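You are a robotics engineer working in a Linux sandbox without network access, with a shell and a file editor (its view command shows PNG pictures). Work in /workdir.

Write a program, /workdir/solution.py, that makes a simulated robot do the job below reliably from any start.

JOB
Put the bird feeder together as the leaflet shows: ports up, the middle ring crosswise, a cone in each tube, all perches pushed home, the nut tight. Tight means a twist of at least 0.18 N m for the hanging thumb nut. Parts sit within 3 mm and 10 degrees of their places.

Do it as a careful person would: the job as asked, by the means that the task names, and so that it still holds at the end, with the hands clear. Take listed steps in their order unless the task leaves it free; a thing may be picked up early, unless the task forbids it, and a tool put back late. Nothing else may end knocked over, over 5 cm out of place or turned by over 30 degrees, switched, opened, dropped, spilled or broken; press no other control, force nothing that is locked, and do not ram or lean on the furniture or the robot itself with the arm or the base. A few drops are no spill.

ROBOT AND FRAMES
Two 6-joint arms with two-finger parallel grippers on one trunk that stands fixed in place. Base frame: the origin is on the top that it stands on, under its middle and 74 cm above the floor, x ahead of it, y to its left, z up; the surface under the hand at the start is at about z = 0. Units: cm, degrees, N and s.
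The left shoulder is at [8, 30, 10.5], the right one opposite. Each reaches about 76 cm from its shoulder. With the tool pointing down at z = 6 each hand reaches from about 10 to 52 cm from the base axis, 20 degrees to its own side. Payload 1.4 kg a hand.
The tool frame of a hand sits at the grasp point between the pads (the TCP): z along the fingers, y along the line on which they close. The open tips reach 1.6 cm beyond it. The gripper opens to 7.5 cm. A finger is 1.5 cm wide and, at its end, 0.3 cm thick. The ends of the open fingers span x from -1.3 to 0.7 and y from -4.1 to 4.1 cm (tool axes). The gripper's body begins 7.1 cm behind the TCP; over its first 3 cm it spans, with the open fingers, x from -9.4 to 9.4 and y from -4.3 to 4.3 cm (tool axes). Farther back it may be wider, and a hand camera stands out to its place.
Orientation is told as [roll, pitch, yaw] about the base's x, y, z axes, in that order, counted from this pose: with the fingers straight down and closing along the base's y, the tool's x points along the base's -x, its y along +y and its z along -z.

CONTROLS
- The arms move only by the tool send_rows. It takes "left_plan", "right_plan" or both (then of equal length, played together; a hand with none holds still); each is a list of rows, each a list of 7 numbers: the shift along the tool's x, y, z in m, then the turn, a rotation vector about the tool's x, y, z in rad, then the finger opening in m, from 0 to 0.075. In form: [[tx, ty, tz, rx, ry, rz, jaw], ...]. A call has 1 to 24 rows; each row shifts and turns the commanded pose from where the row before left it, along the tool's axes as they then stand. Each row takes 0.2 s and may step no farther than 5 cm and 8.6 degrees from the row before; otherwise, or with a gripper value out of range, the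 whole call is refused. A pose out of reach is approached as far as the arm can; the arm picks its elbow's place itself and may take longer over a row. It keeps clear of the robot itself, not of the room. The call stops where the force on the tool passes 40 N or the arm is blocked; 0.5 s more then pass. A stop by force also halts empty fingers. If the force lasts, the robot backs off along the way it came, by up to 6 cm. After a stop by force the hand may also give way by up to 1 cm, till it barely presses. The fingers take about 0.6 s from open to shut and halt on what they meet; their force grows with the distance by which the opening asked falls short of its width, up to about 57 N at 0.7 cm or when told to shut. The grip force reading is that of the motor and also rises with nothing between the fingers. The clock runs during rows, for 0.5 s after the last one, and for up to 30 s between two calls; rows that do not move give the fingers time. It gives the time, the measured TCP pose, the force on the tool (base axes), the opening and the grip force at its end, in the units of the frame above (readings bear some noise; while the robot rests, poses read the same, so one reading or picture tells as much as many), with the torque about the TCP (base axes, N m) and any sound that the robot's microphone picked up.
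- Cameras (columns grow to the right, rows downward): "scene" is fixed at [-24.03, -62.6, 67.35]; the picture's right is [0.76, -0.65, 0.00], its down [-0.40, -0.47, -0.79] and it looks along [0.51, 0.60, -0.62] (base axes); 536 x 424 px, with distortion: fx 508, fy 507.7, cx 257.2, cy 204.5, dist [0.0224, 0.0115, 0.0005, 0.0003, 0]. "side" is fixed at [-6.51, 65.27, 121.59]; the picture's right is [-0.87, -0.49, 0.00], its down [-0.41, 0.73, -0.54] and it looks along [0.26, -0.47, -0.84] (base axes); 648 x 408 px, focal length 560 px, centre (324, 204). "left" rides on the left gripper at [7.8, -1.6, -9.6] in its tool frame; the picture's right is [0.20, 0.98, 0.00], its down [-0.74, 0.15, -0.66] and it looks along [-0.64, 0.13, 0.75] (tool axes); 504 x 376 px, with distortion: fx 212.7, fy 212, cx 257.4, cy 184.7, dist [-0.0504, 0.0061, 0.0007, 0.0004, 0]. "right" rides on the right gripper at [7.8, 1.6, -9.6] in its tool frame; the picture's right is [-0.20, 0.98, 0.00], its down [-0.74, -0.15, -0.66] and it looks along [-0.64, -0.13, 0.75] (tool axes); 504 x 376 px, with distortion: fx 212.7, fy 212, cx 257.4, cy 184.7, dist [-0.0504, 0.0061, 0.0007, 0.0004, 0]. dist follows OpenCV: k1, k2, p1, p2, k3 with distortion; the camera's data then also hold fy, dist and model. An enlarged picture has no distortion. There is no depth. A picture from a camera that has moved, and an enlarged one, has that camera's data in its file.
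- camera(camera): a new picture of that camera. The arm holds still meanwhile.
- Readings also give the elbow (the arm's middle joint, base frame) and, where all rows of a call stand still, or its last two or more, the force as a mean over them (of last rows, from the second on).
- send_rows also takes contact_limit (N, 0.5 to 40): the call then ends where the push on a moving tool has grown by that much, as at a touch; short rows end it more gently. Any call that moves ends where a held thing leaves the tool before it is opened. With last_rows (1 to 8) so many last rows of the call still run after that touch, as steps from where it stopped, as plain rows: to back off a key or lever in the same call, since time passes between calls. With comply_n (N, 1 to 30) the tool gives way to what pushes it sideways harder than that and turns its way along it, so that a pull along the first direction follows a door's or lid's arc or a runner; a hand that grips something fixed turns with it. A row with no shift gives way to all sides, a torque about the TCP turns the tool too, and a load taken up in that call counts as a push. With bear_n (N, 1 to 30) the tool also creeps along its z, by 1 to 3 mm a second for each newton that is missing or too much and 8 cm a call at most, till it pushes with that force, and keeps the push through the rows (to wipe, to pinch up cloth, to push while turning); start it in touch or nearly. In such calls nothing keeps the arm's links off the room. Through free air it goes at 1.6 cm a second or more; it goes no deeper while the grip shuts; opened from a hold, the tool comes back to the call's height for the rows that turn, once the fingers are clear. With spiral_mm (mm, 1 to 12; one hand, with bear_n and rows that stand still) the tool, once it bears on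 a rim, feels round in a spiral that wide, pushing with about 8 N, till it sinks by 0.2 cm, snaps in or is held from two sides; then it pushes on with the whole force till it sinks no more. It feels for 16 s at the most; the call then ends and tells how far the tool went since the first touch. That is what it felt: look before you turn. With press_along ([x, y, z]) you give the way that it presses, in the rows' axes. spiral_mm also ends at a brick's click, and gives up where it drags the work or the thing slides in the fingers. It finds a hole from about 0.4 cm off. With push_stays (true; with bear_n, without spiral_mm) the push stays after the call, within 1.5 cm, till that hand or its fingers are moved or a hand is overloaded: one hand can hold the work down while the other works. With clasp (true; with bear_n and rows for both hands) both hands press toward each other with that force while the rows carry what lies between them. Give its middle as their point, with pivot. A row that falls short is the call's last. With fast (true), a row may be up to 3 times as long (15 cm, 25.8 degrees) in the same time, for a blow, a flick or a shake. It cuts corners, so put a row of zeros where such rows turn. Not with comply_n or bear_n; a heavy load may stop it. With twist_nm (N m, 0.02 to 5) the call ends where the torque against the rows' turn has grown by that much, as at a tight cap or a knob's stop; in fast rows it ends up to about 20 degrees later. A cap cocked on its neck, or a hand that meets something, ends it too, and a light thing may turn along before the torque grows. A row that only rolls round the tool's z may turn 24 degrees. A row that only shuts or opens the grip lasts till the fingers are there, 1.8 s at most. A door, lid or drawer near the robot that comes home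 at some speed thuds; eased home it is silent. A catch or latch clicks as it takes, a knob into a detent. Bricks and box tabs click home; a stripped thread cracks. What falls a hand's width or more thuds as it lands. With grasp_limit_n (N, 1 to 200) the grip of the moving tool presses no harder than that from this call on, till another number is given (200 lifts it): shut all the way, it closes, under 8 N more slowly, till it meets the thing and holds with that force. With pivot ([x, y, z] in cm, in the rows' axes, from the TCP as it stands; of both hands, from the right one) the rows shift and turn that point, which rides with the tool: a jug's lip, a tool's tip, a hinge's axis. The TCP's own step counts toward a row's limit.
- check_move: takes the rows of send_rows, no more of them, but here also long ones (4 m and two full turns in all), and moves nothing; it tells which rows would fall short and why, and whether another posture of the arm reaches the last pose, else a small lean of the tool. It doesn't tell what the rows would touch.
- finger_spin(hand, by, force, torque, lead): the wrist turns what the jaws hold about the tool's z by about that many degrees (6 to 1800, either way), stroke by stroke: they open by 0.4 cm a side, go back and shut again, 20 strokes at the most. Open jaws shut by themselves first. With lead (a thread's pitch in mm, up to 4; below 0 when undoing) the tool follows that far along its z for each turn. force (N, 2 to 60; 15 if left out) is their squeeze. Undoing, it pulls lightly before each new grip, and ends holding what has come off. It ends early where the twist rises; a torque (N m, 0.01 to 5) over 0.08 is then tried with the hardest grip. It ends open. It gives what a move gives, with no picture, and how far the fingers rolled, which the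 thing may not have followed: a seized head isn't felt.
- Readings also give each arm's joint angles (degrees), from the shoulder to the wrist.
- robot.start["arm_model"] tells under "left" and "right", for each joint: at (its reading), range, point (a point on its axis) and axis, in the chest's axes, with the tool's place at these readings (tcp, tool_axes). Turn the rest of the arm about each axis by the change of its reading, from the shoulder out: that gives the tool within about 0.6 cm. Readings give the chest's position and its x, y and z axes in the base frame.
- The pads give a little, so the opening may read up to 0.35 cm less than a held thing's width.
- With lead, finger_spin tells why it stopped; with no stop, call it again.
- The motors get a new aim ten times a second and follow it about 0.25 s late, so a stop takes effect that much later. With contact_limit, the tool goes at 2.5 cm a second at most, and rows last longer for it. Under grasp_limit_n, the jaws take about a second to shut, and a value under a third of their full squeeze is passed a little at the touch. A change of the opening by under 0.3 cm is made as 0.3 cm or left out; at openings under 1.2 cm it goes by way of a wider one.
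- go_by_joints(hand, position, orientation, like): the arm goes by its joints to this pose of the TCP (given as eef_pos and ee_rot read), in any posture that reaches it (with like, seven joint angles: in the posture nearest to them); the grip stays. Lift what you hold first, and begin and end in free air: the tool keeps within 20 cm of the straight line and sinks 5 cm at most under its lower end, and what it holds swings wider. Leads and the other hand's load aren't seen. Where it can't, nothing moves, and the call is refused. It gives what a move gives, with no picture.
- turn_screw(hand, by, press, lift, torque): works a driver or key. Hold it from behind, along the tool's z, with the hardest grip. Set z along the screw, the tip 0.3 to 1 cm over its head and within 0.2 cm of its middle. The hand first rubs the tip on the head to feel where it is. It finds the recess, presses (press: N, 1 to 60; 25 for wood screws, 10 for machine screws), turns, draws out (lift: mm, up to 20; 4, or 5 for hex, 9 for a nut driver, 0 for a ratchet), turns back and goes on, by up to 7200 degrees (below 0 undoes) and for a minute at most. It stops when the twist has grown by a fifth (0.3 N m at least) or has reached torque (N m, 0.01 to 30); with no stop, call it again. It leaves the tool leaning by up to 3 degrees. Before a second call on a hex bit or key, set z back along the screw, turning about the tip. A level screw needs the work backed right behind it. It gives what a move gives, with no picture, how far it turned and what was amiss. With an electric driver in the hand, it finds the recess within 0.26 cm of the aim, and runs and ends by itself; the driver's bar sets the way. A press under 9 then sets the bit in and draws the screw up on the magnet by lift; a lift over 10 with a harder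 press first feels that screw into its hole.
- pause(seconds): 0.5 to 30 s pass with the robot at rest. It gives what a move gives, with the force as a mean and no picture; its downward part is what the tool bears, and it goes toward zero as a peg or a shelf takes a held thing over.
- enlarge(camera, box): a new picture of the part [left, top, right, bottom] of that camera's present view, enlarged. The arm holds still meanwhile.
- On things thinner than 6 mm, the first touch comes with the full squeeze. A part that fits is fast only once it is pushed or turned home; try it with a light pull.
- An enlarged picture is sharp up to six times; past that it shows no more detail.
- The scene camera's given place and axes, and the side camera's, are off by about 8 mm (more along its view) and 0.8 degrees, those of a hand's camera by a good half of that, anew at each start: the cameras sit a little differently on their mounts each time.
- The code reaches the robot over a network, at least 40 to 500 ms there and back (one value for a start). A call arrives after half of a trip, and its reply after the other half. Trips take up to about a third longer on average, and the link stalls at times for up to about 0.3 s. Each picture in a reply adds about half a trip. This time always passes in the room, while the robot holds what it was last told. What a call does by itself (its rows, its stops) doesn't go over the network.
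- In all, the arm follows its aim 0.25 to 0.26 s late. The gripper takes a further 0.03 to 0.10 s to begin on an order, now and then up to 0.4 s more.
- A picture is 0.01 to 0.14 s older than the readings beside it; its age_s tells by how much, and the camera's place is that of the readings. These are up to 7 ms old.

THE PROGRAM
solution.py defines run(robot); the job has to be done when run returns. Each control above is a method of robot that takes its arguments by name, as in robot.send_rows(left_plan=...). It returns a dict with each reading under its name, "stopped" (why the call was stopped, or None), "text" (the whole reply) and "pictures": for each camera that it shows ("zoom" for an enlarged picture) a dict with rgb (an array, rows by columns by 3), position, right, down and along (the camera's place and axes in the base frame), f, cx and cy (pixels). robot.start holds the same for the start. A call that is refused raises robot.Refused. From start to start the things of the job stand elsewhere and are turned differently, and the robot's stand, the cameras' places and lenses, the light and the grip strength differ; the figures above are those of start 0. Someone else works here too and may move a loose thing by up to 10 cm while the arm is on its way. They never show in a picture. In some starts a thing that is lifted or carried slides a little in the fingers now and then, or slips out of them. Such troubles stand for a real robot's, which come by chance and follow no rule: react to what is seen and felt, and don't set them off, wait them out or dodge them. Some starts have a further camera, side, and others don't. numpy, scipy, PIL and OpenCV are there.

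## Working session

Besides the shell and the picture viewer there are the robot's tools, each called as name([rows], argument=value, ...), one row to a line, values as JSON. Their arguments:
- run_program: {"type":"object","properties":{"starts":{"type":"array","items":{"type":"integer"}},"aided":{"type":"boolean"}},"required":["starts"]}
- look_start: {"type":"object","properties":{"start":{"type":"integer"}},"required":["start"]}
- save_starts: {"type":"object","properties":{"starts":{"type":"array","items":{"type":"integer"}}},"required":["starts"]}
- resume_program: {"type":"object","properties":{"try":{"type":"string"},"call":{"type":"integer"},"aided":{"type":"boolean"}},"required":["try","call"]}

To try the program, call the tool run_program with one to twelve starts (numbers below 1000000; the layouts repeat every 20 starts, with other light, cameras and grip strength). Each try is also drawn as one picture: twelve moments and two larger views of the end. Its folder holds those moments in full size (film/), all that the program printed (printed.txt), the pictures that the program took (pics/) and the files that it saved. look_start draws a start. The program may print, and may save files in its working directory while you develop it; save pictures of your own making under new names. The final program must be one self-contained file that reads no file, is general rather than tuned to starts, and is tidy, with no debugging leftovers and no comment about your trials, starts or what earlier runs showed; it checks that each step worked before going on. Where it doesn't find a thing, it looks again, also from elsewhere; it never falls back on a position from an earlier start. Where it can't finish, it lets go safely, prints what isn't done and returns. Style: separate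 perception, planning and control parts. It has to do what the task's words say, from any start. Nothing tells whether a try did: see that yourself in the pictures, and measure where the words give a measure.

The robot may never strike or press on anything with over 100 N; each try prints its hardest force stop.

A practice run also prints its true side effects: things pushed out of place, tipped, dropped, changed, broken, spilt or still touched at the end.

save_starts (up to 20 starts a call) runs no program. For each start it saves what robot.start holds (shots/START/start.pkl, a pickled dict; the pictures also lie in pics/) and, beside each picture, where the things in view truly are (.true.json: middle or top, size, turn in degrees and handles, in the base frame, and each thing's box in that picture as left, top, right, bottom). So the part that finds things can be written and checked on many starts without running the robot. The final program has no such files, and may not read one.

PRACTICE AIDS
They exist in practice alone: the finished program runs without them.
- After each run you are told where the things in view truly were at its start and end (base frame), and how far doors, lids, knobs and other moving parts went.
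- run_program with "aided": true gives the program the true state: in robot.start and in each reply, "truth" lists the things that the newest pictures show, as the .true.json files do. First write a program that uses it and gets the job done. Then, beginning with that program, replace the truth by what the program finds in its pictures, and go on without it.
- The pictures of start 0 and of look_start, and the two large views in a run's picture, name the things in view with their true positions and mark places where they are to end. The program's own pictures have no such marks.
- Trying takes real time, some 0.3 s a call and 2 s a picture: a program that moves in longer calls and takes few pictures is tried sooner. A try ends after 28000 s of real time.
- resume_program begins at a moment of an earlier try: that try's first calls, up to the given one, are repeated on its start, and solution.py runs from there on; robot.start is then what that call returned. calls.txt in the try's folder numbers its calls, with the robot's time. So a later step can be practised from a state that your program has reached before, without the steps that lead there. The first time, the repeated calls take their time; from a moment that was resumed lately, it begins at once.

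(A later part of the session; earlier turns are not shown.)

```bash
cd /workdir && cat src/80_job.py; cat dev/devlog.py dev/main.py dev/build.sh dev/res.sh
```

```text
# ======================================================================================
# The job
# ======================================================================================

ATTEMPTS = 6
MOST_STROKES = 120
TIGHT = 0.3                             # N m, well over what the nut needs
FLEX = 0.055                            # cm for each N by which two arms bend beyond their readings


class Assembly(Bench):
    """Builds the feeder in the order of the leaflet."""

    def __init__(self, robot):
        super().__init__(robot)
        self.over_rod = False           # whether a part has come near the rod since the last was seated

    def loose(self, *kinds):
        """The loose parts of the first of these kinds of which there are any."""
        for _ in range(3):
            for kind in kinds:
                parts = [part for part in self.scene.parts if part.kind is kind]
                if parts:
                    return parts
            self.search()
        raise Trouble(f"no {kinds[0].name} to be found")

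    def sight_socket(self, perch, ring, mouth, loose):
        """The socket's mouth as the perch's arm has to reckon it, and the perch's tip from there."""
        own = perch.carrier.look(np.r_[perch.points, [ring.middle]])
        other = ring.carrier.look(np.r_[perch.points, ring.surroundings(0)])
        seen_perch, seen_ring = relate(perch, ring, own, other, loose)
        if seen_perch.support < 0.7 * PERCH.proof or seen_ring.support < RING.proof:
            raise Trouble("a perch and its ring aren't to be seen together")
        if loose:
            perch.place = seen_perch.pose
        e = inverse(seen_ring.pose @ mouth) @ seen_perch.pose; print("   rel", e[:3, 3], np.degrees(e[:2, 2]))  # DEV
        return seen_ring.pose @ mouth, (inverse(seen_ring.pose @ mouth) @ seen_perch.pose)[:3, 3]

    def press(self, perch, socket, stages):
        """Presses the perch into the socket with one (force, depth) after the other."""
        pusher, holder = perch.carrier, perch.carrier.partner
        for force, depth in stages:
            tool = socket @ shift(-(depth + FLEX * force) * Z) @ inverse(perch.pose)
            pusher.exert(-force * socket[:3, 2], socket[:3, 3])
            holder.exert(force * socket[:3, 2], socket[:3, 3])
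            play({pusher: pusher.path_through([tool]), holder: [holder.q_goal]}, 1)

    def start_perch(self, perch, ring, mouth):
        """Gets the perch's tip into the socket, whose pose it returns."""
        pusher, socket = perch.carrier, ring.place @ mouth
        for attempt in range(10):
            pusher.settle(socket @ shift((0.8 if attempt else 1.3) * Z) @ inverse(perch.pose))
            socket, tip = self.sight_socket(perch, ring, mouth, True)
            if norm(tip[:2]) < 0.3:
                pusher.settle(socket @ shift(0.3 * Z) @ inverse(perch.pose), 0.1)
                self.press(perch, socket, [(0, 0.3), (4, 0.5)])
                _, tip = self.sight_socket(perch, ring, mouth, False)
                if norm(tip[:2]) < 0.18 and tip[2] < -0.16:
                    return socket
                self.press(perch, socket, [(0, 0)])
        raise Trouble("a perch didn't find its socket")

    def measure_perch(self, ring, side):
        """How deep the perch is in its socket, as the free hand sees it; None if it isn't there."""
        arm, socket = ring.carrier.partner, ring.place @ socket_pose(side, 0)
        marks, eyes = transform(socket, np.outer((0.5, 3, 5.5), Z)), []
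        blinds = [(ring.kind.shape, ring.place), *hand_shapes(ring.carrier.place, ring.carrier.width)]

        def liking(eye):
            return 1 - abs(unit(eye - marks[1]) @ socket[:3, 2]) - any(norm(eye - used) < 8 for used in eyes)

        for _ in range(2):
            self.go(arm, lookout(Space(arm, self.scene), marks, (19, 27), liking, blinds), polite=False)
            view = arm.look(np.r_[ring.surroundings(0.5), [transform(socket, 7 * Z)]])
            if depth := perch_depth(ring, side, view):
                return depth
            eyes.append(view.eye)
        return None

    def push_home(self, perch, ring, side, socket):
        """Pushes a started perch in, and again harder while it is seen to stand out too far."""
        pusher = perch.carrier
        for most in (25, 31, 35):
            if perch.carrier is None:
                self.go(pusher, pusher.chain.reach(tool @ shift(-3 * Z)), polite=False)
                pusher.set_jaw(opening_for(PERCH))
                pusher.settle(tool)
                self.grasp(pusher, perch)
            with suppress(Trouble):
                self.press(perch, socket, [(0.35 * most, 0.7), (0.6 * most, 1.1), (0.8 * most, 1.4), (most, 1.5),
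                                           (0.5 * most, 1.5)])
            self.press(perch, socket, [(0, 1.5)])
            tool = pusher.goal
            self.let_go(perch, shift(-3 * tool[:3, 2]))
            depth = self.measure_perch(ring, side)
            if depth is None:
                self.lose(perch)
                raise Trouble("a perch isn't in its socket")
            if depth > SOCKET_DEPTH - 0.17:
                return
        print(f"Not done: a perch stands {10 * (SOCKET_DEPTH - depth):.0f} mm short of home.")

    def fit_perch(self, ring):
        """Fetches a perch with the other hand and pushes it home in a held ring."""
        holder, pusher = ring.carrier, ring.carrier.partner
        side = 180 if ring.kind is RING else 0
        perch = self.fetch([part for part in self.scene.parts if part.kind is PERCH], [pusher])
        if perch.pose[0, 2] > 0:
            about = shift(PERCH_LENGTH * Z) @ turn(X, 180)
            perch.pose, perch.origin = perch.pose @ about, perch.origin @ about
        holder.set_jaw(0, grasp_limit_n=200)
        place, mouth = meeting(self.scene, ring, perch, side)
        self.go(holder, holder.chain.reach(place @ inverse(ring.pose)))
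        self.see_held(ring)
        self.go(pusher, pusher.chain.reach(ring.place @ mouth @ shift(3 * Z) @ inverse(perch.pose)), polite=False)
        with pusher.backing_out():
            socket = self.start_perch(perch, ring, mouth)
        self.push_home(perch, ring, side, socket)
        self.scene.parts.remove(perch)
        ring.kind = RINGS[RINGS.index(ring.kind) + 1]

    def ready_ring(self):
        """A ring with both its perches."""
        if self.loose(*RINGS[::-1])[0].kind is not FULL_RING:
            self.loose(PERCH)
            ring = self.fetch(self.loose(*RINGS[::-1]), self.arms)
            while ring.kind is not FULL_RING:
                self.fit_perch(ring)

    def take_for_rod(self, kind, seat):
        """Gets such a part into a hand in a way that suits the rod; returns it and its yaw there."""
        for _ in range(4):
            parts = self.loose(kind)
            if kind is NUT:
                self.inspect_nut(parts[0])
            ways = threading_ways(self.scene, kind, self.scene.base.place @ seat)
            print("   ways", len(ways), round(ways[0][0], 2), ways[0][1].name, round(ways[0][3]))  # DEV
            if parts[0].carrier is None:
                if choice := handiest(self.scene, parts, ways):
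                    arm, part, part.pose, grasp, yaw = choice
                    self.take(arm, part, part.pose @ grasp)
                    return part, yaw
                parts = [self.fetch(parts, self.arms)]
            places = (staging_place(self.scene, parts[0], arm, grasp) for _, arm, grasp, _ in ways[::8])
            place = next((place for place in places if place is not None), None)
            if place is None:
                break
            self.put(parts[0], place)
        raise Trouble(f"no way to take the {kind.name} to the rod")

    def see_base(self, arm):
        base = self.scene.base
        guess = find_stack(base, [arm.look(base.surroundings(2.5))])
        if guess.support < BASE.proof:
            raise Trouble("the base isn't where it was")
        base.pose = shift(guess.pose[:3, 3] * (1, 1, 0)) @ turn(Z, heading(guess.pose[:3, 0]))

    def take_places(self, arm, tools, height):
        """Brings a hand to the first of its poses at the rod, and the other where it sees the rod from the side."""
        foot, postures = self.scene.base.place[:3, 3], [arm.chain.reach(tool) for tool in tools]
        self.make_way(arm, postures)
        self.go(arm, postures[0])

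        def liking(eye):
            return (0.4 + 0.6 * abs(unit((eye - foot) * (1, 1, 0)) @ tools[0][:3, 1]) ** 2
                    - abs(eye[2] - ROD_TOP + 4) / 60 - max(0, 20 - norm((eye - foot)[:2])) / 15)

        marks = foot + np.outer((0, height, ROD_TOP + 3), Z)
        self.go(arm.partner, lookout(Space(arm.partner, self.scene, partner=postures), marks, (20, 32), liking), False)
        self.see_base(arm.partner)

    def sight_rod(self, part, height):
        """The base's foot, by the rod at that height, as the arm that holds the part has to reckon it."""
        arm, base = part.carrier, self.scene.base
        points = np.r_[part.surroundings(0.3), transform(base.place, np.outer((height, max(height - 5, 0)), Z))]
        seen_part, seen_base = relate(part, base, arm.look(points), arm.partner.look(points))
        if seen_part.support < 0.7 * part.kind.proof or seen_base.support < BASE.proof:
            raise Trouble(f"the {part.kind.name} and the rod aren't to be seen together")
        part.place = seen_part.pose
        foot = transform(seen_base.pose, height * Z) - height * Z
        print("   rel", part.place[:3, 3] - foot, np.degrees(part.place[:2, 2]))  # DEV
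        return foot

    def thread(self, part, yaw):
        """Gets the held part onto the rod's tip. Returns the base's foot as its arm reckons it."""
        arm, foot, entry = part.carrier, self.scene.base.place[:3, 3], ROD_TOP - part.kind.bore
        for attempt in range(8):
            arm.settle(holding(part, foot + (ROD_TOP + (0.5 if attempt else 1.2)) * Z, yaw))
            foot = self.sight_rod(part, ROD_TOP)
            if attempt and norm((part.place[:3, 3] - foot)[:2]) < 0.3:
                arm.settle(holding(part, foot + (entry + 0.25) * Z, yaw), 0.1)
                arm.line(holding(part, foot + (entry - 0.8) * Z, yaw), 2)
                if arm.lag[2] > 0.3:
                    arm.bear_down((2, 0), part.middle)
                offset = part.place[:3, 3] - self.sight_rod(part, ROD_TOP)
                if norm(offset[:2]) < 0.6 and offset[2] < entry - 0.3:
                    return foot
        raise Trouble(f"the {part.kind.name} didn't go over the rod")

    def feel_down(self, part, foot, heights, yaw):
        """Lowers a part from height to height; tells whether it went freely all the way."""
        for height in heights:
            part.carrier.line(holding(part, foot + height * Z, yaw), 5)
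            if part.carrier.lag[2] > 0.55:
                print("   jam", height, part.carrier.lag)  # DEV
                return False
        return True

    def lower(self, part, foot, height, yaw):
        """Brings a threaded part down over the rod's shoulder to its seat at that height."""
        arm = part.carrier
        heights = np.arange(min(ROD_SHOULDER + 0.9, part.place[2, 3] + 1), max(ROD_SHOULDER - 2.2, height + 0.8), -0.7)
        for twist in (0, 6, -6, 12, -12):
            if self.feel_down(part, foot, heights, yaw + twist):
                break
        else:
            raise Trouble(f"the {part.kind.name} sticks on the rod")
        arm.line(holding(part, foot + (height + 1.1) * Z, yaw + twist), 6)
        foot = self.sight_rod(part, height)
        arm.line(holding(part, foot + (height + 0.7) * Z, yaw + twist), 3)
        arm.line(holding(part, foot + (height + 0.1) * Z, yaw + twist), 2)
        arm.bear_down((1.5, 0) if part.kind in (CONE, WASHER) else (3, 8, 3, 0), part.middle)

    def stroke(self, arm, spot, degrees, force):
        """Bears down on the gripped nut, so that the base stays put, and turns it; tells if it got tight."""
        arm.bear_down((0.4 * force, force), spot + Z)
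        tight = arm.swing(spot, degrees, twist_nm=TIGHT)
        print("   stroke", DEV.calls, tight, arm.lag, arm.force, arm.torque, [(t["centre"], t["yaw"], t["tilt"]) for t in DEV.true("base")])  # DEV
        if not tight:
            arm.bear_down((0.4 * force, 0), spot + Z)
        return tight

    def leave(self, part):
        """Lets go of a part on the rod, where it has yet to be seen."""
        self.let_go(part, shift(-6 * part.carrier.place[:3, 2]))
        self.lose(part)

    def bring(self, kind, seat):
        """Fetches such a part and leaves it on the rod."""
        if len(self.lost) > self.unfound:
            self.search()
        if kind is FULL_RING:
            self.ready_ring()
        part, yaw = self.take_for_rod(kind, seat)
        arm, foot, height = part.carrier, self.scene.base.place[:3, 3], seat[2, 3]
        yaws = [yaw]
        if kind is NUT:
            yaws = stroke_range(self.scene, arm, angle_between(part.pose[:3, 2], -Z), (height, ROD_TOP + 2.5))
        self.take_places(arm, [holding(part, foot + z * Z, yaws[0]) for z in np.linspace(ROD_TOP + 2.5, height, 5)]
                         + [holding(part, foot + height * Z, yaw) for yaw in yaws[::-6]], height)
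        self.over_rod = True
        self.see_held(part)
        print("   palm", palm_gap(part).round(2))  # DEV
        with arm.backing_out():
            foot = self.thread(part, yaws[0])
            if kind is NUT:
                self.stroke(arm, (arm.goal @ part.pose)[:3, 3], yaws[-1] - yaws[0], 7)
            elif height < ROD_TOP - 12 and palm_gap(part) < 0.6:
                raise Trouble(f"the {kind.name} sits too deep in the hand")
            else:
                self.lower(part, foot, height, yaw)
        self.leave(part)

    def reseat(self, kind, seat, place):
        """Takes hold of a part that is on the rod but off its seat, and sets it down anew."""
        _, arm, grasp, yaw = threading_ways(self.scene, kind, self.scene.base.place @ seat)[0]
        spin = yaw - heading(place[:3, 0])
        part = Part(kind, place @ turn(Z, spin - wrapped(spin, kind.period)))
        tool = shift(place[:3, 3]) @ turn(Z, heading(part.place[:3, 0])) @ grasp
        self.take_places(arm, [tool @ shift(-5 * Z), tool], seat[2, 3])
        self.lost.remove(kind)
        self.scene.parts.append(part)
        arm.settle(tool)
        self.grasp(arm, part)
        self.see_held(part)
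        arm.line(shift(0.8 * Z) @ arm.goal, 3)
        self.lower(part, self.sight_rod(part, seat[2, 3]), seat[2, 3], yaw)
        self.leave(part)

    def see_threaded(self, kind, seat):
        """The pose of such a part on the rod; None if there is none."""
        base, views = self.scene.base, []
        part = Part(kind, base.place @ seat)
        marks = np.r_[part.middle + lattice(X, Y, kind.radius, kind.radius), [part.middle + 4 * Z, base.middle]]
        for arm in self.arms:
            views += self.views_of(arm, marks, (17, 32), lambda eye: 1 - abs(unit(eye - part.middle)[2] - 0.3) / 3)
        if not views:
            raise Trouble("the rod can't be seen")
        guess = find_threaded(part, base, views)
        return guess.pose if guess.support > max(kind.proof, 0.35) else None

    def mount(self, kind, height, angle):
        """Puts such a part on the rod, unless it is there already, and sees to it that it sits right."""
        base, seat = self.scene.base, shift(height * Z) @ turn(Z, angle)
        if not self.over_rod or kind not in self.lost or self.see_threaded(kind, seat) is None:
            self.over_rod = False
            self.bring(kind, seat)
        for _ in range(3):
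            self.see_base(max(self.arms, key=lambda arm: norm(arm.place[:2, 3] - base.middle[:2])))
            place = self.see_threaded(kind, seat)
            print("   TRUE", [(t["name"][-5:], t["centre"], t["yaw"], t["tilt"]) for t in sorted(DEV.truth or [], key=lambda t: -t["centre"][2] - 99 * ("base" in t["name"])) if norm(t["centre"][:2] - base.middle[:2]) < 3][:3])  # DEV
            if place is None:
                break
            if is_seated(kind, inverse(base.place @ seat) @ place):
                self.lost.remove(kind)
                base.kind, self.over_rod = base.kind.joined(kind, seat, period=180), False
                return
            self.reseat(kind, seat, place)
        raise Trouble(f"the {kind.name} isn't on its seat")

    def tighten(self):
        """Screws the nut down, stroke by stroke, till it is tight on the washer."""
        options = [(stroke_range(self.scene, arm, tilt, (NUT_SEAT, NUT_START)), arm, tilt)
                   for arm in self.arms for tilt in (60, 52, 68)]
        yaws, arm, tilt = max(options, key=lambda option: len(option[0]))
        spot, sweep = transform(self.scene.base.place, (NUT_SEAT + NUT_START) / 2 * Z), yaws[0] - yaws[-1]
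        print("   strokes", arm.name, tilt, yaws[0], yaws[-1])  # DEV
        self.take_places(arm, [grasp_of(NUT, yaw, tilt, spot) for yaw in np.linspace(yaws[-1], yaws[0], 7)], NUT_SEAT)
        for _ in range(MOST_STROKES):
            views = [arm.look(spot + Z + cube(2.5, 2.5))]
            arm.swing(spot, sweep)
            nut = find_screwed_nut(spot, views + [arm.look(spot + Z + cube(2.5, 2.5))])
            if nut.support < NUT.proof:
                raise Trouble("the nut isn't to be seen on the rod")
            spot = nut.pose[:3, 3]
            down = spot[2] < NUT_SEAT + 0.35
            arm.settle(grasp_of(NUT, yaws[0], tilt, spot), 0.12)
            arm.set_jaw(0, grasp_limit_n=NUT.squeeze)
            tight = self.stroke(arm, spot, -sweep, 12 if down else 7)
            arm.set_jaw(opening_for(NUT))
            if _ % 5 == 4: DEV.check(self, "stroke%d" % _)  # DEV
            if tight:
                arm.line(arm.goal @ shift(-5 * Z))
                return
        raise Trouble("the nut doesn't get tight")

    def free_hands(self):
        """Sets down what the hands hold."""
        for arm in self.arms:
            part, arm.push = self.scene.held_by(arm), NO_PUSH
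            if part is None or arm.width < 0.3 or arm.jaw:
                arm.set_jaw(max(arm.jaw, arm.width + 1.8))
                if part:
                    self.lose(part)
            elif norm((part.middle - self.scene.base.middle)[:2]) < 1.5 and part.place[2, 3] < ROD_TOP - 0.3:
                self.leave(part)
            else:
                self.put(part, spare_place(self.scene, part))
            arm.jaw = OPEN

    def persist(self, step, *arguments):
        """Does a step; after trouble it frees the hands, finds the base anew and does the step again."""
        for attempt in range(ATTEMPTS):
            try:
                if attempt and self.leaflet is not None:
                    self.free_hands()
                    self.square_up()
                return step(*arguments)
            except Trouble as trouble:
                print("!!", DEV.calls, trouble)  # DEV
                DEV.check(self, "trouble")  # DEV
                last = trouble
        raise last

    def withdraw(self):
        """Frees both hands and takes them clear of the feeder."""
        with suppress(Trouble):
            self.free_hands()
        for arm in self.arms:
            with suppress(Trouble):
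                self.go(arm, arm.home)


def run(robot):
    job = Assembly(robot)
    steps = [("finding the parts", job.survey), ("finding the rod", job.square_up),
             *((f"mounting a {step[0].name}", job.mount, *step) for step in LEAFLET),
             ("tightening the nut", job.tighten)]
    try:
        while steps:
            job.persist(*steps[0][1:])
            del steps[0]
        print("The feeder is put together and its nut is tight.")
    except Trouble as trouble:
        print(f"Stopped, as {trouble}. Not done: {', '.join(step[0] for step in steps)}.")
    if job.scene:
        job.withdraw()

import pickle as _pk, time as _time, io as _io, base64 as _b64, zlib as _zl, traceback as _tb
class _Dev:
    def __init__(s): s.views=[]; s.moves=[]; s.tag=''; s.truth=None; s.calls=0; s.t0=_time.time(); s.reply=None; s.fits=[]; s.notes=[]; s.checks={}; s.arms=[]
    def view(s,arm,view,reply):
        s.calls+=1; view.h=arm.name if arm else 'fixed'; view.tag=s.tag; view.call=s.calls; view.truth=s.truth=reply.get('truth')
        view.hands=[(a.place,a.width) for a in ((arm,arm.partner) if arm else ())]
        view.index=len(s.views); s.views.append({k:(cv2.imencode('.png',v)[1] if k=='rgb' else v) for k,v in view.__dict__.items() if k not in('blinds','edges','grain','hsv','free') and not k.startswith('_')})
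    def move(s,arm,plan,options,reply):
        s.calls+=1; s.truth=reply.get('truth'); s.reply=reply
        s.moves.append(dict(call=s.calls,h=arm.name,tag=s.tag,opt=options,aim=arm.aim,told=arm.told,q=arm.q,q_goal=arm.q_goal,pose=arm.place,goal=arm.goal,d={k:v for k,v in reply.items() if k!='pictures'}))
        extra=[l for l in reply['text'].split('\n') if not l.startswith(('left_','right_','chest','time_s','left joints allow','right joints allow','stops so far'))]
        if extra: print('   [%d]'%s.calls,arm.name,' | '.join(extra)[:200])
    def fit(s,guesses,views,marks):
        rec=dict(tag=s.tag,call=s.calls,poses=[g.pose for g in guesses],support=[g.support for g in guesses],views=[])
        for j,v in enumerate(views):
            px=[];su=[]
            for i,g in enumerate(guesses):
                m=marks[i*len(views)+j]
                if len(m)>2:
                    _,p,n,ga=project_marks(g.shape,g.pose,m,v); px.append(p); su.append(nearest_edges(v,p,n,np.hypot(.02*norm(ga,axis=1),.9))[1])
            rec['views'].append((getattr(v,'index',None),v.pose,np.concatenate(px).astype(np.float32) if px else np.zeros((0,2)),np.concatenate(su).astype(np.float16) if px else np.zeros(0)))
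        s.fits.append(rec)
    def true(s,word):
        return [t for t in s.truth or [] if word in t['name']]
    def check(s,job,label):
        job.label=label; G=globals(); names={id(v):k for k,v in G.items() if isinstance(v,(Kind,Shape)) or (isinstance(v,type) and v.__module__==Kind.__module__)}
        class P(_pk.Pickler):
            def persistent_id(p,o): return 'robot' if o is job.robot else names.get(id(o))
        for v in [a.lens for a in job.arms]+list(job.fixed.values()): v.rgb=v.rgb*0; v.__dict__.pop('hsv',0)
        f=_io.BytesIO(); P(f).dump(job); s.checks[s.calls]=(label,_b64.b64encode(_zl.compress(f.getvalue())).decode()); s.tag=label
        print('== call',s.calls,label,'t=%.0f'%(s.reply['time_s'] if s.reply else 0),'real',round(_time.time()-s.t0))
    def restore(s,robot):
        G=globals()
        if 'STATE' not in G: return None
        class U(_pk.Unpickler):
            def persistent_load(u,k): return robot if k=='robot' else G[k]
        job=U(_io.BytesIO(_zl.decompress(_b64.b64decode(STATE[1])))).load(); s.arms=job.arms; s.calls=STATE[0]
        for a in job.arms: a.__dict__.setdefault("push",NO_PUSH)
        return job
    def save(s,job=None):
        arms=[dict(name=a.name,offsets=a.offsets,camera=a.camera,mount=a.mount,chain=a.chain.__dict__,motors=a.motors.__dict__) for a in s.arms]
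        _pk.dump(dict(views=s.views,moves=s.moves,arms=arms,fits=s.fits,notes=s.notes,checks=s.checks),open('log.pkl','wb')); print('real',round(_time.time()-s.t0),'cpu',round(_time.process_time()),'calls',s.calls,'pics',len(s.views))
DEV=_Dev()
_print=print; _lines=[]
def print(*a,**k):
    f=_io.StringIO(); _print(*a,file=f); _lines.append(f.getvalue())
    if __name__=='sol': _print(*a)
    else: open('dev.txt','a').write(f.getvalue())
np.set_printoptions(precision=2,suppress=True,linewidth=200)
def run(robot):
    try: main(robot)
    except Exception: print(_tb.format_exc())
    DEV.save(); _print(''.join([l for l in _lines if l.startswith('==')][-1:]+[l[:110].strip()+'\n' for l in _lines if l.startswith('!!')][-4:]),''.join(_lines)[-160:])
def main(robot):
    b=DEV.restore(robot); again=b is not None and getattr(b,'label','').startswith('trouble')
    if b is None: b=Assembly(robot); b.step=0
    steps=[(b.survey,),(b.square_up,)]+[(b.mount,*s) for s in LEAFLET]+[(b.tighten,)]
    if again and b.leaflet is not None: b.persist(lambda:(b.free_hands(),b.square_up()))
    try:
        while b.step<min(len(steps),globals().get('LAST',99)):
            b.persist(*steps[b.step]); b.step+=1; DEV.check(b,'step%d'%b.step)
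    except Trouble as t: print('!! GAVE UP',t)
    b.withdraw(); print('END step',b.step)
#!/bin/bash
# build.sh [experiment.py]: development build with logging
cd /workdir; cat src/*.py dev/devlog.py $@ > solution.py; python3 -m py_compile solution.py; date
#!/bin/bash
# res.sh RUN CALL [exp]
cd /workdir; dev/build.sh ${3:-dev/main.py}; python3 dev/state.py $1 $2
```

```bash
cd /workdir && for s in 40 41 53; do echo "--- $s"; grep -n -B6 "fingers missed" runs/025_start$s/dev.txt | cut -c1-220; done; cat dev/mv.py dev/at.py dev/pics.py
```

```text
--- 40
24-   yaw [31.26 -2.44  0.08] 0.7 [(-30, 0.5), (0, 0.81), (1, 0.82), (1, 0.82), (1, 0.82), (29, 0.55)]
25-== call 188 step2 t=201 real 534
26-   lying ring [-0.03 -0.08  0.21  0.09 -0.06 -0.49] 0.63/0.93
27-   held ring [-0.03  0.02 -0.07 -0.27  0.24 -0.39] 0.66/0.86 5.66
28-   lying perch [-0.13  0.01 -0.6   0.02  0.    0.34] 0.96/0.82
29-   width 1.42
30:!! 210 the fingers missed the perch
--
59-      relate [0.12 0.   0.36] 0.96 [0.81 0.66] [-0.   -0.   -0.    0.    0.01 -0.  ]
60-   rel [ 0.03  0.05 -0.23] [-0.59  0.38]
61-   climb lookout [0.7 0.7 0.7 0.7] [ 2. -2. -5. 49. 36. 25. 10. 22.]
62-   depth 0.68 0.44 [-0.   -0.   -1.48]
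63-   lying perch [-0.06  0.01 -0.29  0.01  0.    0.06] 0.97/0.76
64-   width 1.42
65:!! 454 the fingers missed the perch
--- 41
39-      relate [-0.12  0.36 -0.36] 0.96 [0.78 0.61] [ 0.01  0.01 -0.01  0.01  0.05  0.03]
40-   rel [-0.   -0.05 -0.59] [-1.64 -1.34]
41-   climb lookout [ 0.7   0.7   0.69 -0.2 ] [  5.   8.   2.   2.  40.   1. -28.  27.]
42-   depth 0.58 0.43 [-0.05  0.02 -1.4 ]
43-   lying perch [ 0.11 -0.2   0.34  0.06  0.02 -0.22] 0.87/0.83
44-   width 1.55
45:!! 276 the fingers missed the perch
--
64-level [-0.59 -0.18] 0.2 [ 0.1  -0.07  0.08  0.04  0.22 -0.02 -0.15 -0.03  0.02 -0.16 -0.17  0.08 -0.1   0.32  0.13 -0.09  0.08 -0.29]
65-   lost []
66-   lying ring [ 0.02 -0.02 -0.22 -0.07  0.03  0.33] 0.62/0.80
67-   held ring [ 0.05  0.   -0.05 -0.38 -0.3  -0.44] 0.65/0.73 5.66
68-   lying perch [-0.57 -0.19  0.22  0.06  0.03 -0.38] 0.82/0.87
69-   width 1.55
70:!! 456 the fingers missed the perch
--
194-   TRUE [(' base', [31.2, -8.1, 12.4], -90.0, 0), (' cone', [31.3, -8.1, 5.7], -125.0, 0), (' ring', [31.2, -8.2, 3.5], 179.0, 0)]
195-== call 1060 step4 t=1591 real 2691
196-   ways 36 1.0 right 42
197-   handiest right 0.92 42
198-   lying tube [ 0.33 -0.89  0.04  0.02  0.04 -0.38] 0.36/0.99
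199-   width 0.0
200:!! 1076 the fingers missed the tube
--- 53
35-   rel [-0.05 -0.05 -0.45] [-0.1  0.4]
36-   climb lookout [0.7 0.7 0.7 0.7] [  2.  -3.   9.  22.  43.  23. -21.  24.]
37-   depth 0.61 0.46 [ 0.01 -0.01 -1.44]
38-   climb sidestep [1.59 1.63 1.68 1.7 ] [-0. -0.  0. -0. -0. -0.]
39-   lying perch [ 0.1   0.08 -0.26 -0.04 -0.01  0.11] 0.86/0.91
40-   width 1.54
41:!! 261 the fingers missed the perch
"mv.py RUN a b: moves between calls"
from offline import *
L=pickle.load(open(glob.glob(f'/workdir/runs/{sys.argv[1]}*')[0]+'/log.pkl','rb'))
word=sys.argv[4:] 
for m in L['moves']:
    if int(sys.argv[2])<=m['call']<=int(sys.argv[3]):
        d=m['d']; h=m['h']; e=difference(m['pose'],m['goal'])/doubt(1,1)
        T=d.get('truth') or []; out=[]
        for w in word:
            c=[t for t in T if w in t['name']]
            if c: t=min(c,key=lambda t:norm(t['centre']-m['pose'][:3,3])); out.append((t['centre'],t['yaw'],t['tilt']))
        print(m['call'],h[0],'%.0f'%d['time_s'],m['pose'][:3,3].round(1),'e',e.round(1),'F',np.round(d[h+'_force']),'w',d[h+'_gripper_width'],*out)
"at.py cols size RUN:call[-call] ...: the last fit made at each of these calls"
from offline import *
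size=int(sys.argv[2]); ims=[];lab=[]; C={}
for spec in sys.argv[3:]:
    run,calls=spec.split(':'); run=run.replace('_','_start')
    if run not in C: C={run:load_run(run)}
    L=C[run]
    for c in calls.split(','):
        a,b=map(int,(c+'-'+c).split('-')[:2])
        for r in {r['call']:r for r in L['fits'] if a<=r['call']<=b}.values():
            for i,_,px,su in r['views']:
                if i is not None: v=L['views'][i]; ims.append(overlay(v,px,su,scale=size/v.rgb.shape[1])); lab.append(f"{run[9:]} c{v.call} {v.h[0]} "+' '.join('%.2f'%x for x in r['support']))
print(len(ims)); sheet(ims[:24],int(sys.argv[1]),labels=lab)
"pics.py run tag[,tag]|i,j,k|a-b [cols] [scale]: contact sheet (upright)"
from offline import *
V=load_run(glob.glob(f'/workdir/runs/{sys.argv[1]}*')[0])['views']; sel=sys.argv[2].split(','); sc=float(sys.argv[4]) if len(sys.argv)>4 else 1
def want(v):
    for s in sel:
        if s==v.tag or s==str(v.index): return True
        if '-' in s and s[0].isdigit() and int(s.split('-')[0])<=v.index<=int(s.split('-')[1]): return True
W=[v for v in V if want(v)]
sheet([cv2.resize(v.rgb,None,fx=sc,fy=sc,interpolation=cv2.INTER_AREA) for v in W],int(sys.argv[3]) if len(sys.argv)>3 else 3,labels=[f'{v.index} {v.h[0]} {v.tag} c{v.call}' for v in W])
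```

```bash
cd /workdir/dev && python3 mv.py 025_start40 200 211 perch; python3 mv.py 025_start40 446 455 perch;  python3 mv.py 025_start41 268 277 perch; python3 mv.py 025_start53 253 262 perch; grep -h -A1 "lying perch" ../runs/025_start*/dev.txt | grep -v "^--" | cut -c1-130 | head -60
```

```text
201 r 230 [ 26.2 -23.9  14.4] e [-0.1  0.  -0.1  0.2  0.1 -0. ] F [-1.  1. -2.] w 7.5 ([25.4, -27.3, 2.0], -90.0, 11)
202 r 233 [ 29.4 -30.8  11.8] e [-0.2  0.2 -0.   0.4  0.1 -0.1] F [-3.  2. -1.] w 7.5 ([30.4, -27.3, 2.0], -90.0, 11)
203 r 235 [ 31.2 -40.1   7.4] e [-0.   0.1 -0.  -0.  -0.1  0.1] F [-0. -0.  0.] w 7.5 ([30.4, -39.7, 2.0], -90.0, 11)
205 r 236 [ 31.2 -40.2   6.9] e [ 0.  -0.1  0.1 -0.  -0.1  0. ] F [0. 1. 2.] w 2.61 ([30.4, -39.7, 2.0], -90.0, 11)
206 r 238 [ 31.1 -40.1   2.5] e [-0.   0.1  0.1 -0.  -0.1  0.1] F [ 0. -1.  2.] w 2.61 ([30.4, -39.7, 2.0], -90.0, 11)
207 r 238 [ 31.1 -40.1   2.3] e [ 0.   0.  -0.  -0.  -0.   0.1] F [-0.  1.  1.] w 2.61 ([30.4, -39.7, 2.0], -90.0, 11)
208 r 240 [ 31.1 -40.2   2.3] e [ 0.  -0.  -0.1  0.1  0.   0. ] F [-3.  2. -1.] w 1.42 ([30.3, -39.8, 2.0], -90.0, 11)
209 r 240 [ 31.2 -40.1   2.3] e [ 0.   0.  -0.1 -0.2  0.3  0.2] F [-1. -1. -1.] w 2.62 ([30.3, -39.8, 2.0], -90.0, 11)
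210 r 242 [ 31.2 -40.1   6.9] e [ 0.1  0.  -0.   0.2  0.2 -0.1] F [-0. -1. -3.] w 2.62 ([30.3, -39.8, 2.0], -90.0, 11)
211 l 251 [25.3 36.1  8.4] e [ 0.1 -0.  -0.  -0.   0.1  0. ] F [2. 1. 0.] w 5.66 ([25.4, -27.3, 2.0], -90.0, 11)
446 r 541 [ 25.7 -36.3  13.9] e [-0.   0.1 -0.   0.1 -0.2 -0.3] F [-0.  0.  1.] w 7.49 ([25.4, -39.8, 2.0], -90.0, 11)
447 r 543 [ 26.3 -40.1   7.5] e [-0.   0.1 -0.   0.1 -0.1 -0.3] F [0. 0. 2.] w 7.49 ([25.4, -39.8, 2.0], -90.0, 11)
449 r 544 [ 26.2 -40.3   7.2] e [-0.  -0.  -0.   0.   0.   0.2] F [-1. -0. -0.] w 2.62 ([25.4, -39.8, 2.0], -90.0, 11)
450 r 545 [ 26.1 -40.4   2.7] e [-0.1 -0.2 -0.  -0.2  0.2 -0.3] F [0. 1. 2.] w 2.62 ([25.4, -39.8, 2.0], -90.0, 11)
451 r 546 [ 26.3 -40.2   2.6] e [ 0.   0.1 -0.1  0.  -0.   0. ] F [ 1. -1.  1.] w 2.62 ([25.4, -39.8, 2.0], -90.0, 11)
452 r 547 [ 26.3 -40.1   2.6] e [ 0.1  0.1 -0.1  0.  -0.   0.1] F [-1. -1. -0.] w 1.42 ([25.4, -39.8, 2.0], -90.0, 11)
453 r 548 [ 26.3 -40.2   2.6] e [ 0.1  0.1 -0.1  0.1 -0.1  0. ] F [-3.  1. -0.] w 2.62 ([25.4, -39.8, 2.0], -90.0, 11)
454 r 550 [ 26.1 -40.2   7.2] e [-0.1  0.   0.   0.2  0.2 -0.1] F [ 1.  1. -3.] w 2.62 ([25.4, -39.8, 2.0], -90.0, 11)
268 r 422 [ 28.7 -34.6  17. ] e [-0.1 -0.   0.1 -0.1 -0.1 -0.1] F [-1.  0. -3.] w 7.46 ([27.8, -36.1, 2.0], -96.0, 11)
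269 r 424 [ 29.5 -41.4  12.4] e [-0.2 -0.   0.  -0.2 -0.  -0. ] F [-4.  2. -1.] w 7.46 ([27.8, -36.1, 2.0], -96.0, 11)
270 r 426 [ 27.2 -49.    7.5] e [-0.1  0.  -0.  -0.  -0.2 -0.2] F [-2.  3.  0.] w 7.46 ([26.5, -48.4, 2.0], -96.0, 11)
272 r 428 [ 27.3 -49.1   7.8] e [-0.1  0.1 -0.1 -0.1  0.3  0. ] F [-1.  2. -1.] w 2.58 ([26.5, -48.4, 2.0], -96.0, 11)
273 r 430 [ 27.4 -49.3   3.4] e [-0.  -0.1  0.   0.  -0.   0.1] F [0. 0. 2.] w 2.58 ([26.5, -48.4, 2.0], -96.0, 11)
274 r 431 [ 27.4 -49.2   3.3] e [ 0.  -0.   0.   0.  -0.   0.1] F [ 0. -2.  2.] w 1.55 ([26.5, -48.4, 2.0], -96.0, 11)
275 r 432 [ 27.4 -49.1   3.3] e [-0.1  0.1 -0.1  0.1 -0.  -0. ] F [-1.  2.  0.] w 2.64 ([26.5, -48.4, 2.0], -96.0, 11)
276 r 434 [ 27.3 -49.3   7.8] e [-0.1 -0.1 -0.1 -0.   0.3  0.1] F [-0.  1. -1.] w 2.64 ([26.5, -48.4, 2.0], -96.0, 11)
254 r 399 [25.3 -3.9  7.5] e [-0.  -0.1 -0.   0.1  0.3 -0.3] F [-3. -5. -2.] w 7.46 ([26.0, -4.6, 2.0], -93.0, 11)
256 r 401 [25.4 -3.7  7.2] e [ 0.   0.1  0.  -0.1  0.  -0. ] F [-2. -4. -1.] w 2.59 ([26.0, -4.6, 2.0], -93.0, 11)
257 r 402 [25.5 -3.6  2.8] e [ 0.1  0.1  0.1  0.  -0.1 -0.1] F [-0.  0.  2.] w 2.59 ([26.0, -4.6, 2.0], -93.0, 11)
258 r 403 [25.4 -3.7  2.8] e [-0.   0.   0.  -0.1  0.1  0. ] F [1. 1. 1.] w 2.59 ([26.0, -4.6, 2.0], -93.0, 11)
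259 r 404 [25.4 -3.8  2.7] e [ 0.  -0.  -0.   0.1  0.   0.2] F [2. 5. 1.] w 1.54 ([26.0, -4.6, 2.0], -93.0, 11)
260 r 406 [25.5 -3.7  2.7] e [ 0.1  0.   0.   0.1 -0.1  0.2] F [-2. -4. -0.] w 2.62 ([26.0, -4.6, 2.0], -93.0, 11)
261 r 408 [25.5 -3.7  7.2] e [ 0.1 -0.  -0.   0.   0.  -0.1] F [ 3.  4. -0.] w 2.62 ([26.0, -4.6, 2.0], -93.0, 11)
262 l 419 [47.7  2.3 15.4] e [ 0.   0.2  0.1  0.   0.1 -0. ] F [ 1. -1.  2.] w 5.6 ([42.3, 1.1, 13.8], 5.0, 47)
   lying perch [-0.13  0.01 -0.6   0.02  0.    0.34] 0.96/0.82
   width 1.42
   lying perch [-0.12  0.04 -0.23  0.01  0.    0.04] 0.97/0.91
   held perch [ 0.02 -0.   -0.03  0.17  0.84  0.84] 0.78/0.51 0.67
   lying perch [-0.06  0.01 -0.29  0.01  0.    0.06] 0.97/0.76
   width 1.42
   lying perch [-0.12 -0.03 -0.09  0.    0.   -0.05] 0.97/0.83
   held perch [ 0.1   0.03 -0.05  0.26  0.27  0.64] 0.81/0.53 0.67
   lying perch [-0.51  0.03  0.86  0.    0.01 -0.2 ] 0.94/0.84
   held perch [ 0.03  0.02 -0.07 -0.    0.16 -0.04] 0.85/0.65 0.68
   lying perch [ 0.11 -0.2   0.34  0.06  0.02 -0.22] 0.87/0.83
   width 1.55
   lying perch [-0.57 -0.19  0.22  0.06  0.03 -0.38] 0.82/0.87
   width 1.55
   lying perch [-0.14  0.07  0.24 -0.    0.   -0.21] 0.95/0.84
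   held perch [ 0.09  0.04 -0.02 -0.12  0.92 -0.25] 0.82/0.59 0.68
   lying perch [-0.14  0.03  0.05 -0.01  0.   -0.45] 0.94/0.79
   held perch [ 0.07  0.04 -0.03 -0.01  1.14 -0.36] 0.82/0.61 0.68
   lying perch [-0.07  0.06 -0.07 -0.    0.    0.05] 0.95/0.86
   held perch [-0.01  0.05 -0.11 -0.13  0.89 -0.42] 0.80/0.61 0.68
   lying perch [-0.02 -0.12 -0.02  0.    0.   -0.21] 0.92/0.80
   held perch [ 0.18  0.01 -0.06 -0.3   0.24  0.31] 0.86/0.60 0.68
   lying perch [ 0.36  0.58  0.1  -0.01  0.   -0.42] 0.21/0.00
!! 1841 the perch isn't where it was
   lying perch [-0.26  0.05 -0.71 -0.03  0.03 -0.03] 0.80/0.78
   held perch [-0.21  0.01  0.11 -0.14  6.09  0.19] 0.84/0.62 0.66
   lying perch [ 0.01 -0.18  0.05  0.01  0.    0.16] 0.93/0.81
   held perch [ 0.05  0.06 -0.04  0.    0.36 -0.55] 0.85/0.69 0.68
   lying perch [ 0.02 -0.1  -0.03  0.01  0.   -0.01] 0.95/0.92
   held perch [ 0.    0.06 -0.15  0.09 -0.03 -0.53] 0.83/0.64 0.68
   lying perch [-0.15  0.13 -0.02  0.02  0.01 -0.07] 0.95/0.94
   held perch [ 0.09 -0.01 -0.05  0.03  0.85 -0.01] 0.82/0.53 0.67
   lying perch [-0.15  0.12  0.02  0.02  0.01 -0.29] 0.95/0.92
   held perch [ 0.09  0.    0.01 -0.03  1.17 -0.24] 0.83/0.53 0.67
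   lying perch [-0.1   0.14 -0.03  0.02  0.01  0.16] 0.94/0.95
   held perch [ 0.05  0.02 -0.14 -0.18  0.64 -0.35] 0.80/0.53 0.67
   lying perch [-0.13 -0.14  0.07  0.   -0.   -0.17] 0.95/0.89
   held perch [-0.03 -0.01 -0.19  0.03  1.05 -0.18] 0.83/0.51 0.67
   lying perch [-0.07 -0.08  0.09 -0.03 -0.    0.38] 0.96/0.94
   held perch [ 0.1  -0.02 -0.2   0.34  1.21 -0.1 ] 0.86/0.55 0.67
   lying perch [ 0.05 -0.01  0.1  -0.03 -0.    0.44] 0.95/0.82
   held perch [ 0.05 -0.02 -0.13  0.43  0.79 -0.08] 0.88/0.58 0.67
   lying perch [-0.04  0.03 -0.13  0.02  0.01 -0.08] 0.94/0.91
   held perch [-0.02 -0.02 -0.03  0.32  0.68  0.51] 0.83/0.52 0.68
   lying perch [-0.12  0.01 -0.13  0.01  0.   -0.41] 0.94/0.89
   held perch [-0.03  0.01  0.02 -0.04  0.95  0.11] 0.77/0.52 0.68
   lying perch [-0.01 -0.01  0.1   0.01  0.    0.07] 0.94/0.93
   held perch [-0.01  0.01  0.01  0.27  0.16  0.09] 0.78/0.52 0.68
   lying perch [ 0.03 -0.01 -0.05 -0.02 -0.01 -0.08] 0.94/0.95
   held perch [-0.06  0.02 -0.12  0.29  0.52  0.02] 0.83/0.54 0.68
   lying perch [ 0.21 -0.09 -0.11  0.03  0.01 -0.1 ] 0.94/0.88
   held perch [-0.05  0.06  0.34 -0.19  4.8   0.42] 0.83/0.73 0.69
   lying perch [ 0.05  0.08 -0.16  0.04  0.02  0.19] 0.93/0.98
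   held perch [ 0.12  0.08 -0.01 -0.18  1.75  0.08] 0.74/0.64 0.68
   lying perch [ 0.16  0.04 -0.18  0.03  0.02  0.21] 0.93/0.92
   held perch [ 0.16  0.08 -0.04 -0.09  1.21  0.03] 0.80/0.62 0.67
   lying perch [ 0.17  0.02 -0.14  0.03  0.02  0.09] 0.92/0.96
   held perch [ 0.    0.05 -0.04 -0.14  1.49  0.6 ] 0.82/0.64 0.67
   lying perch [ 0.1  -0.07  0.07 -0.01 -0.01 -0.28] 0.94/0.96
   held perch [ 0.01  0.06  0.03 -0.25 -0.61 -0.35] 0.82/0.64 0.68
```

```bash
cd /workdir/dev && python3 at.py 3 500 025_40:200-209,446-453 025_41:268-275,448-455,1066-1075 025_53:253-260
```

```text
8
```

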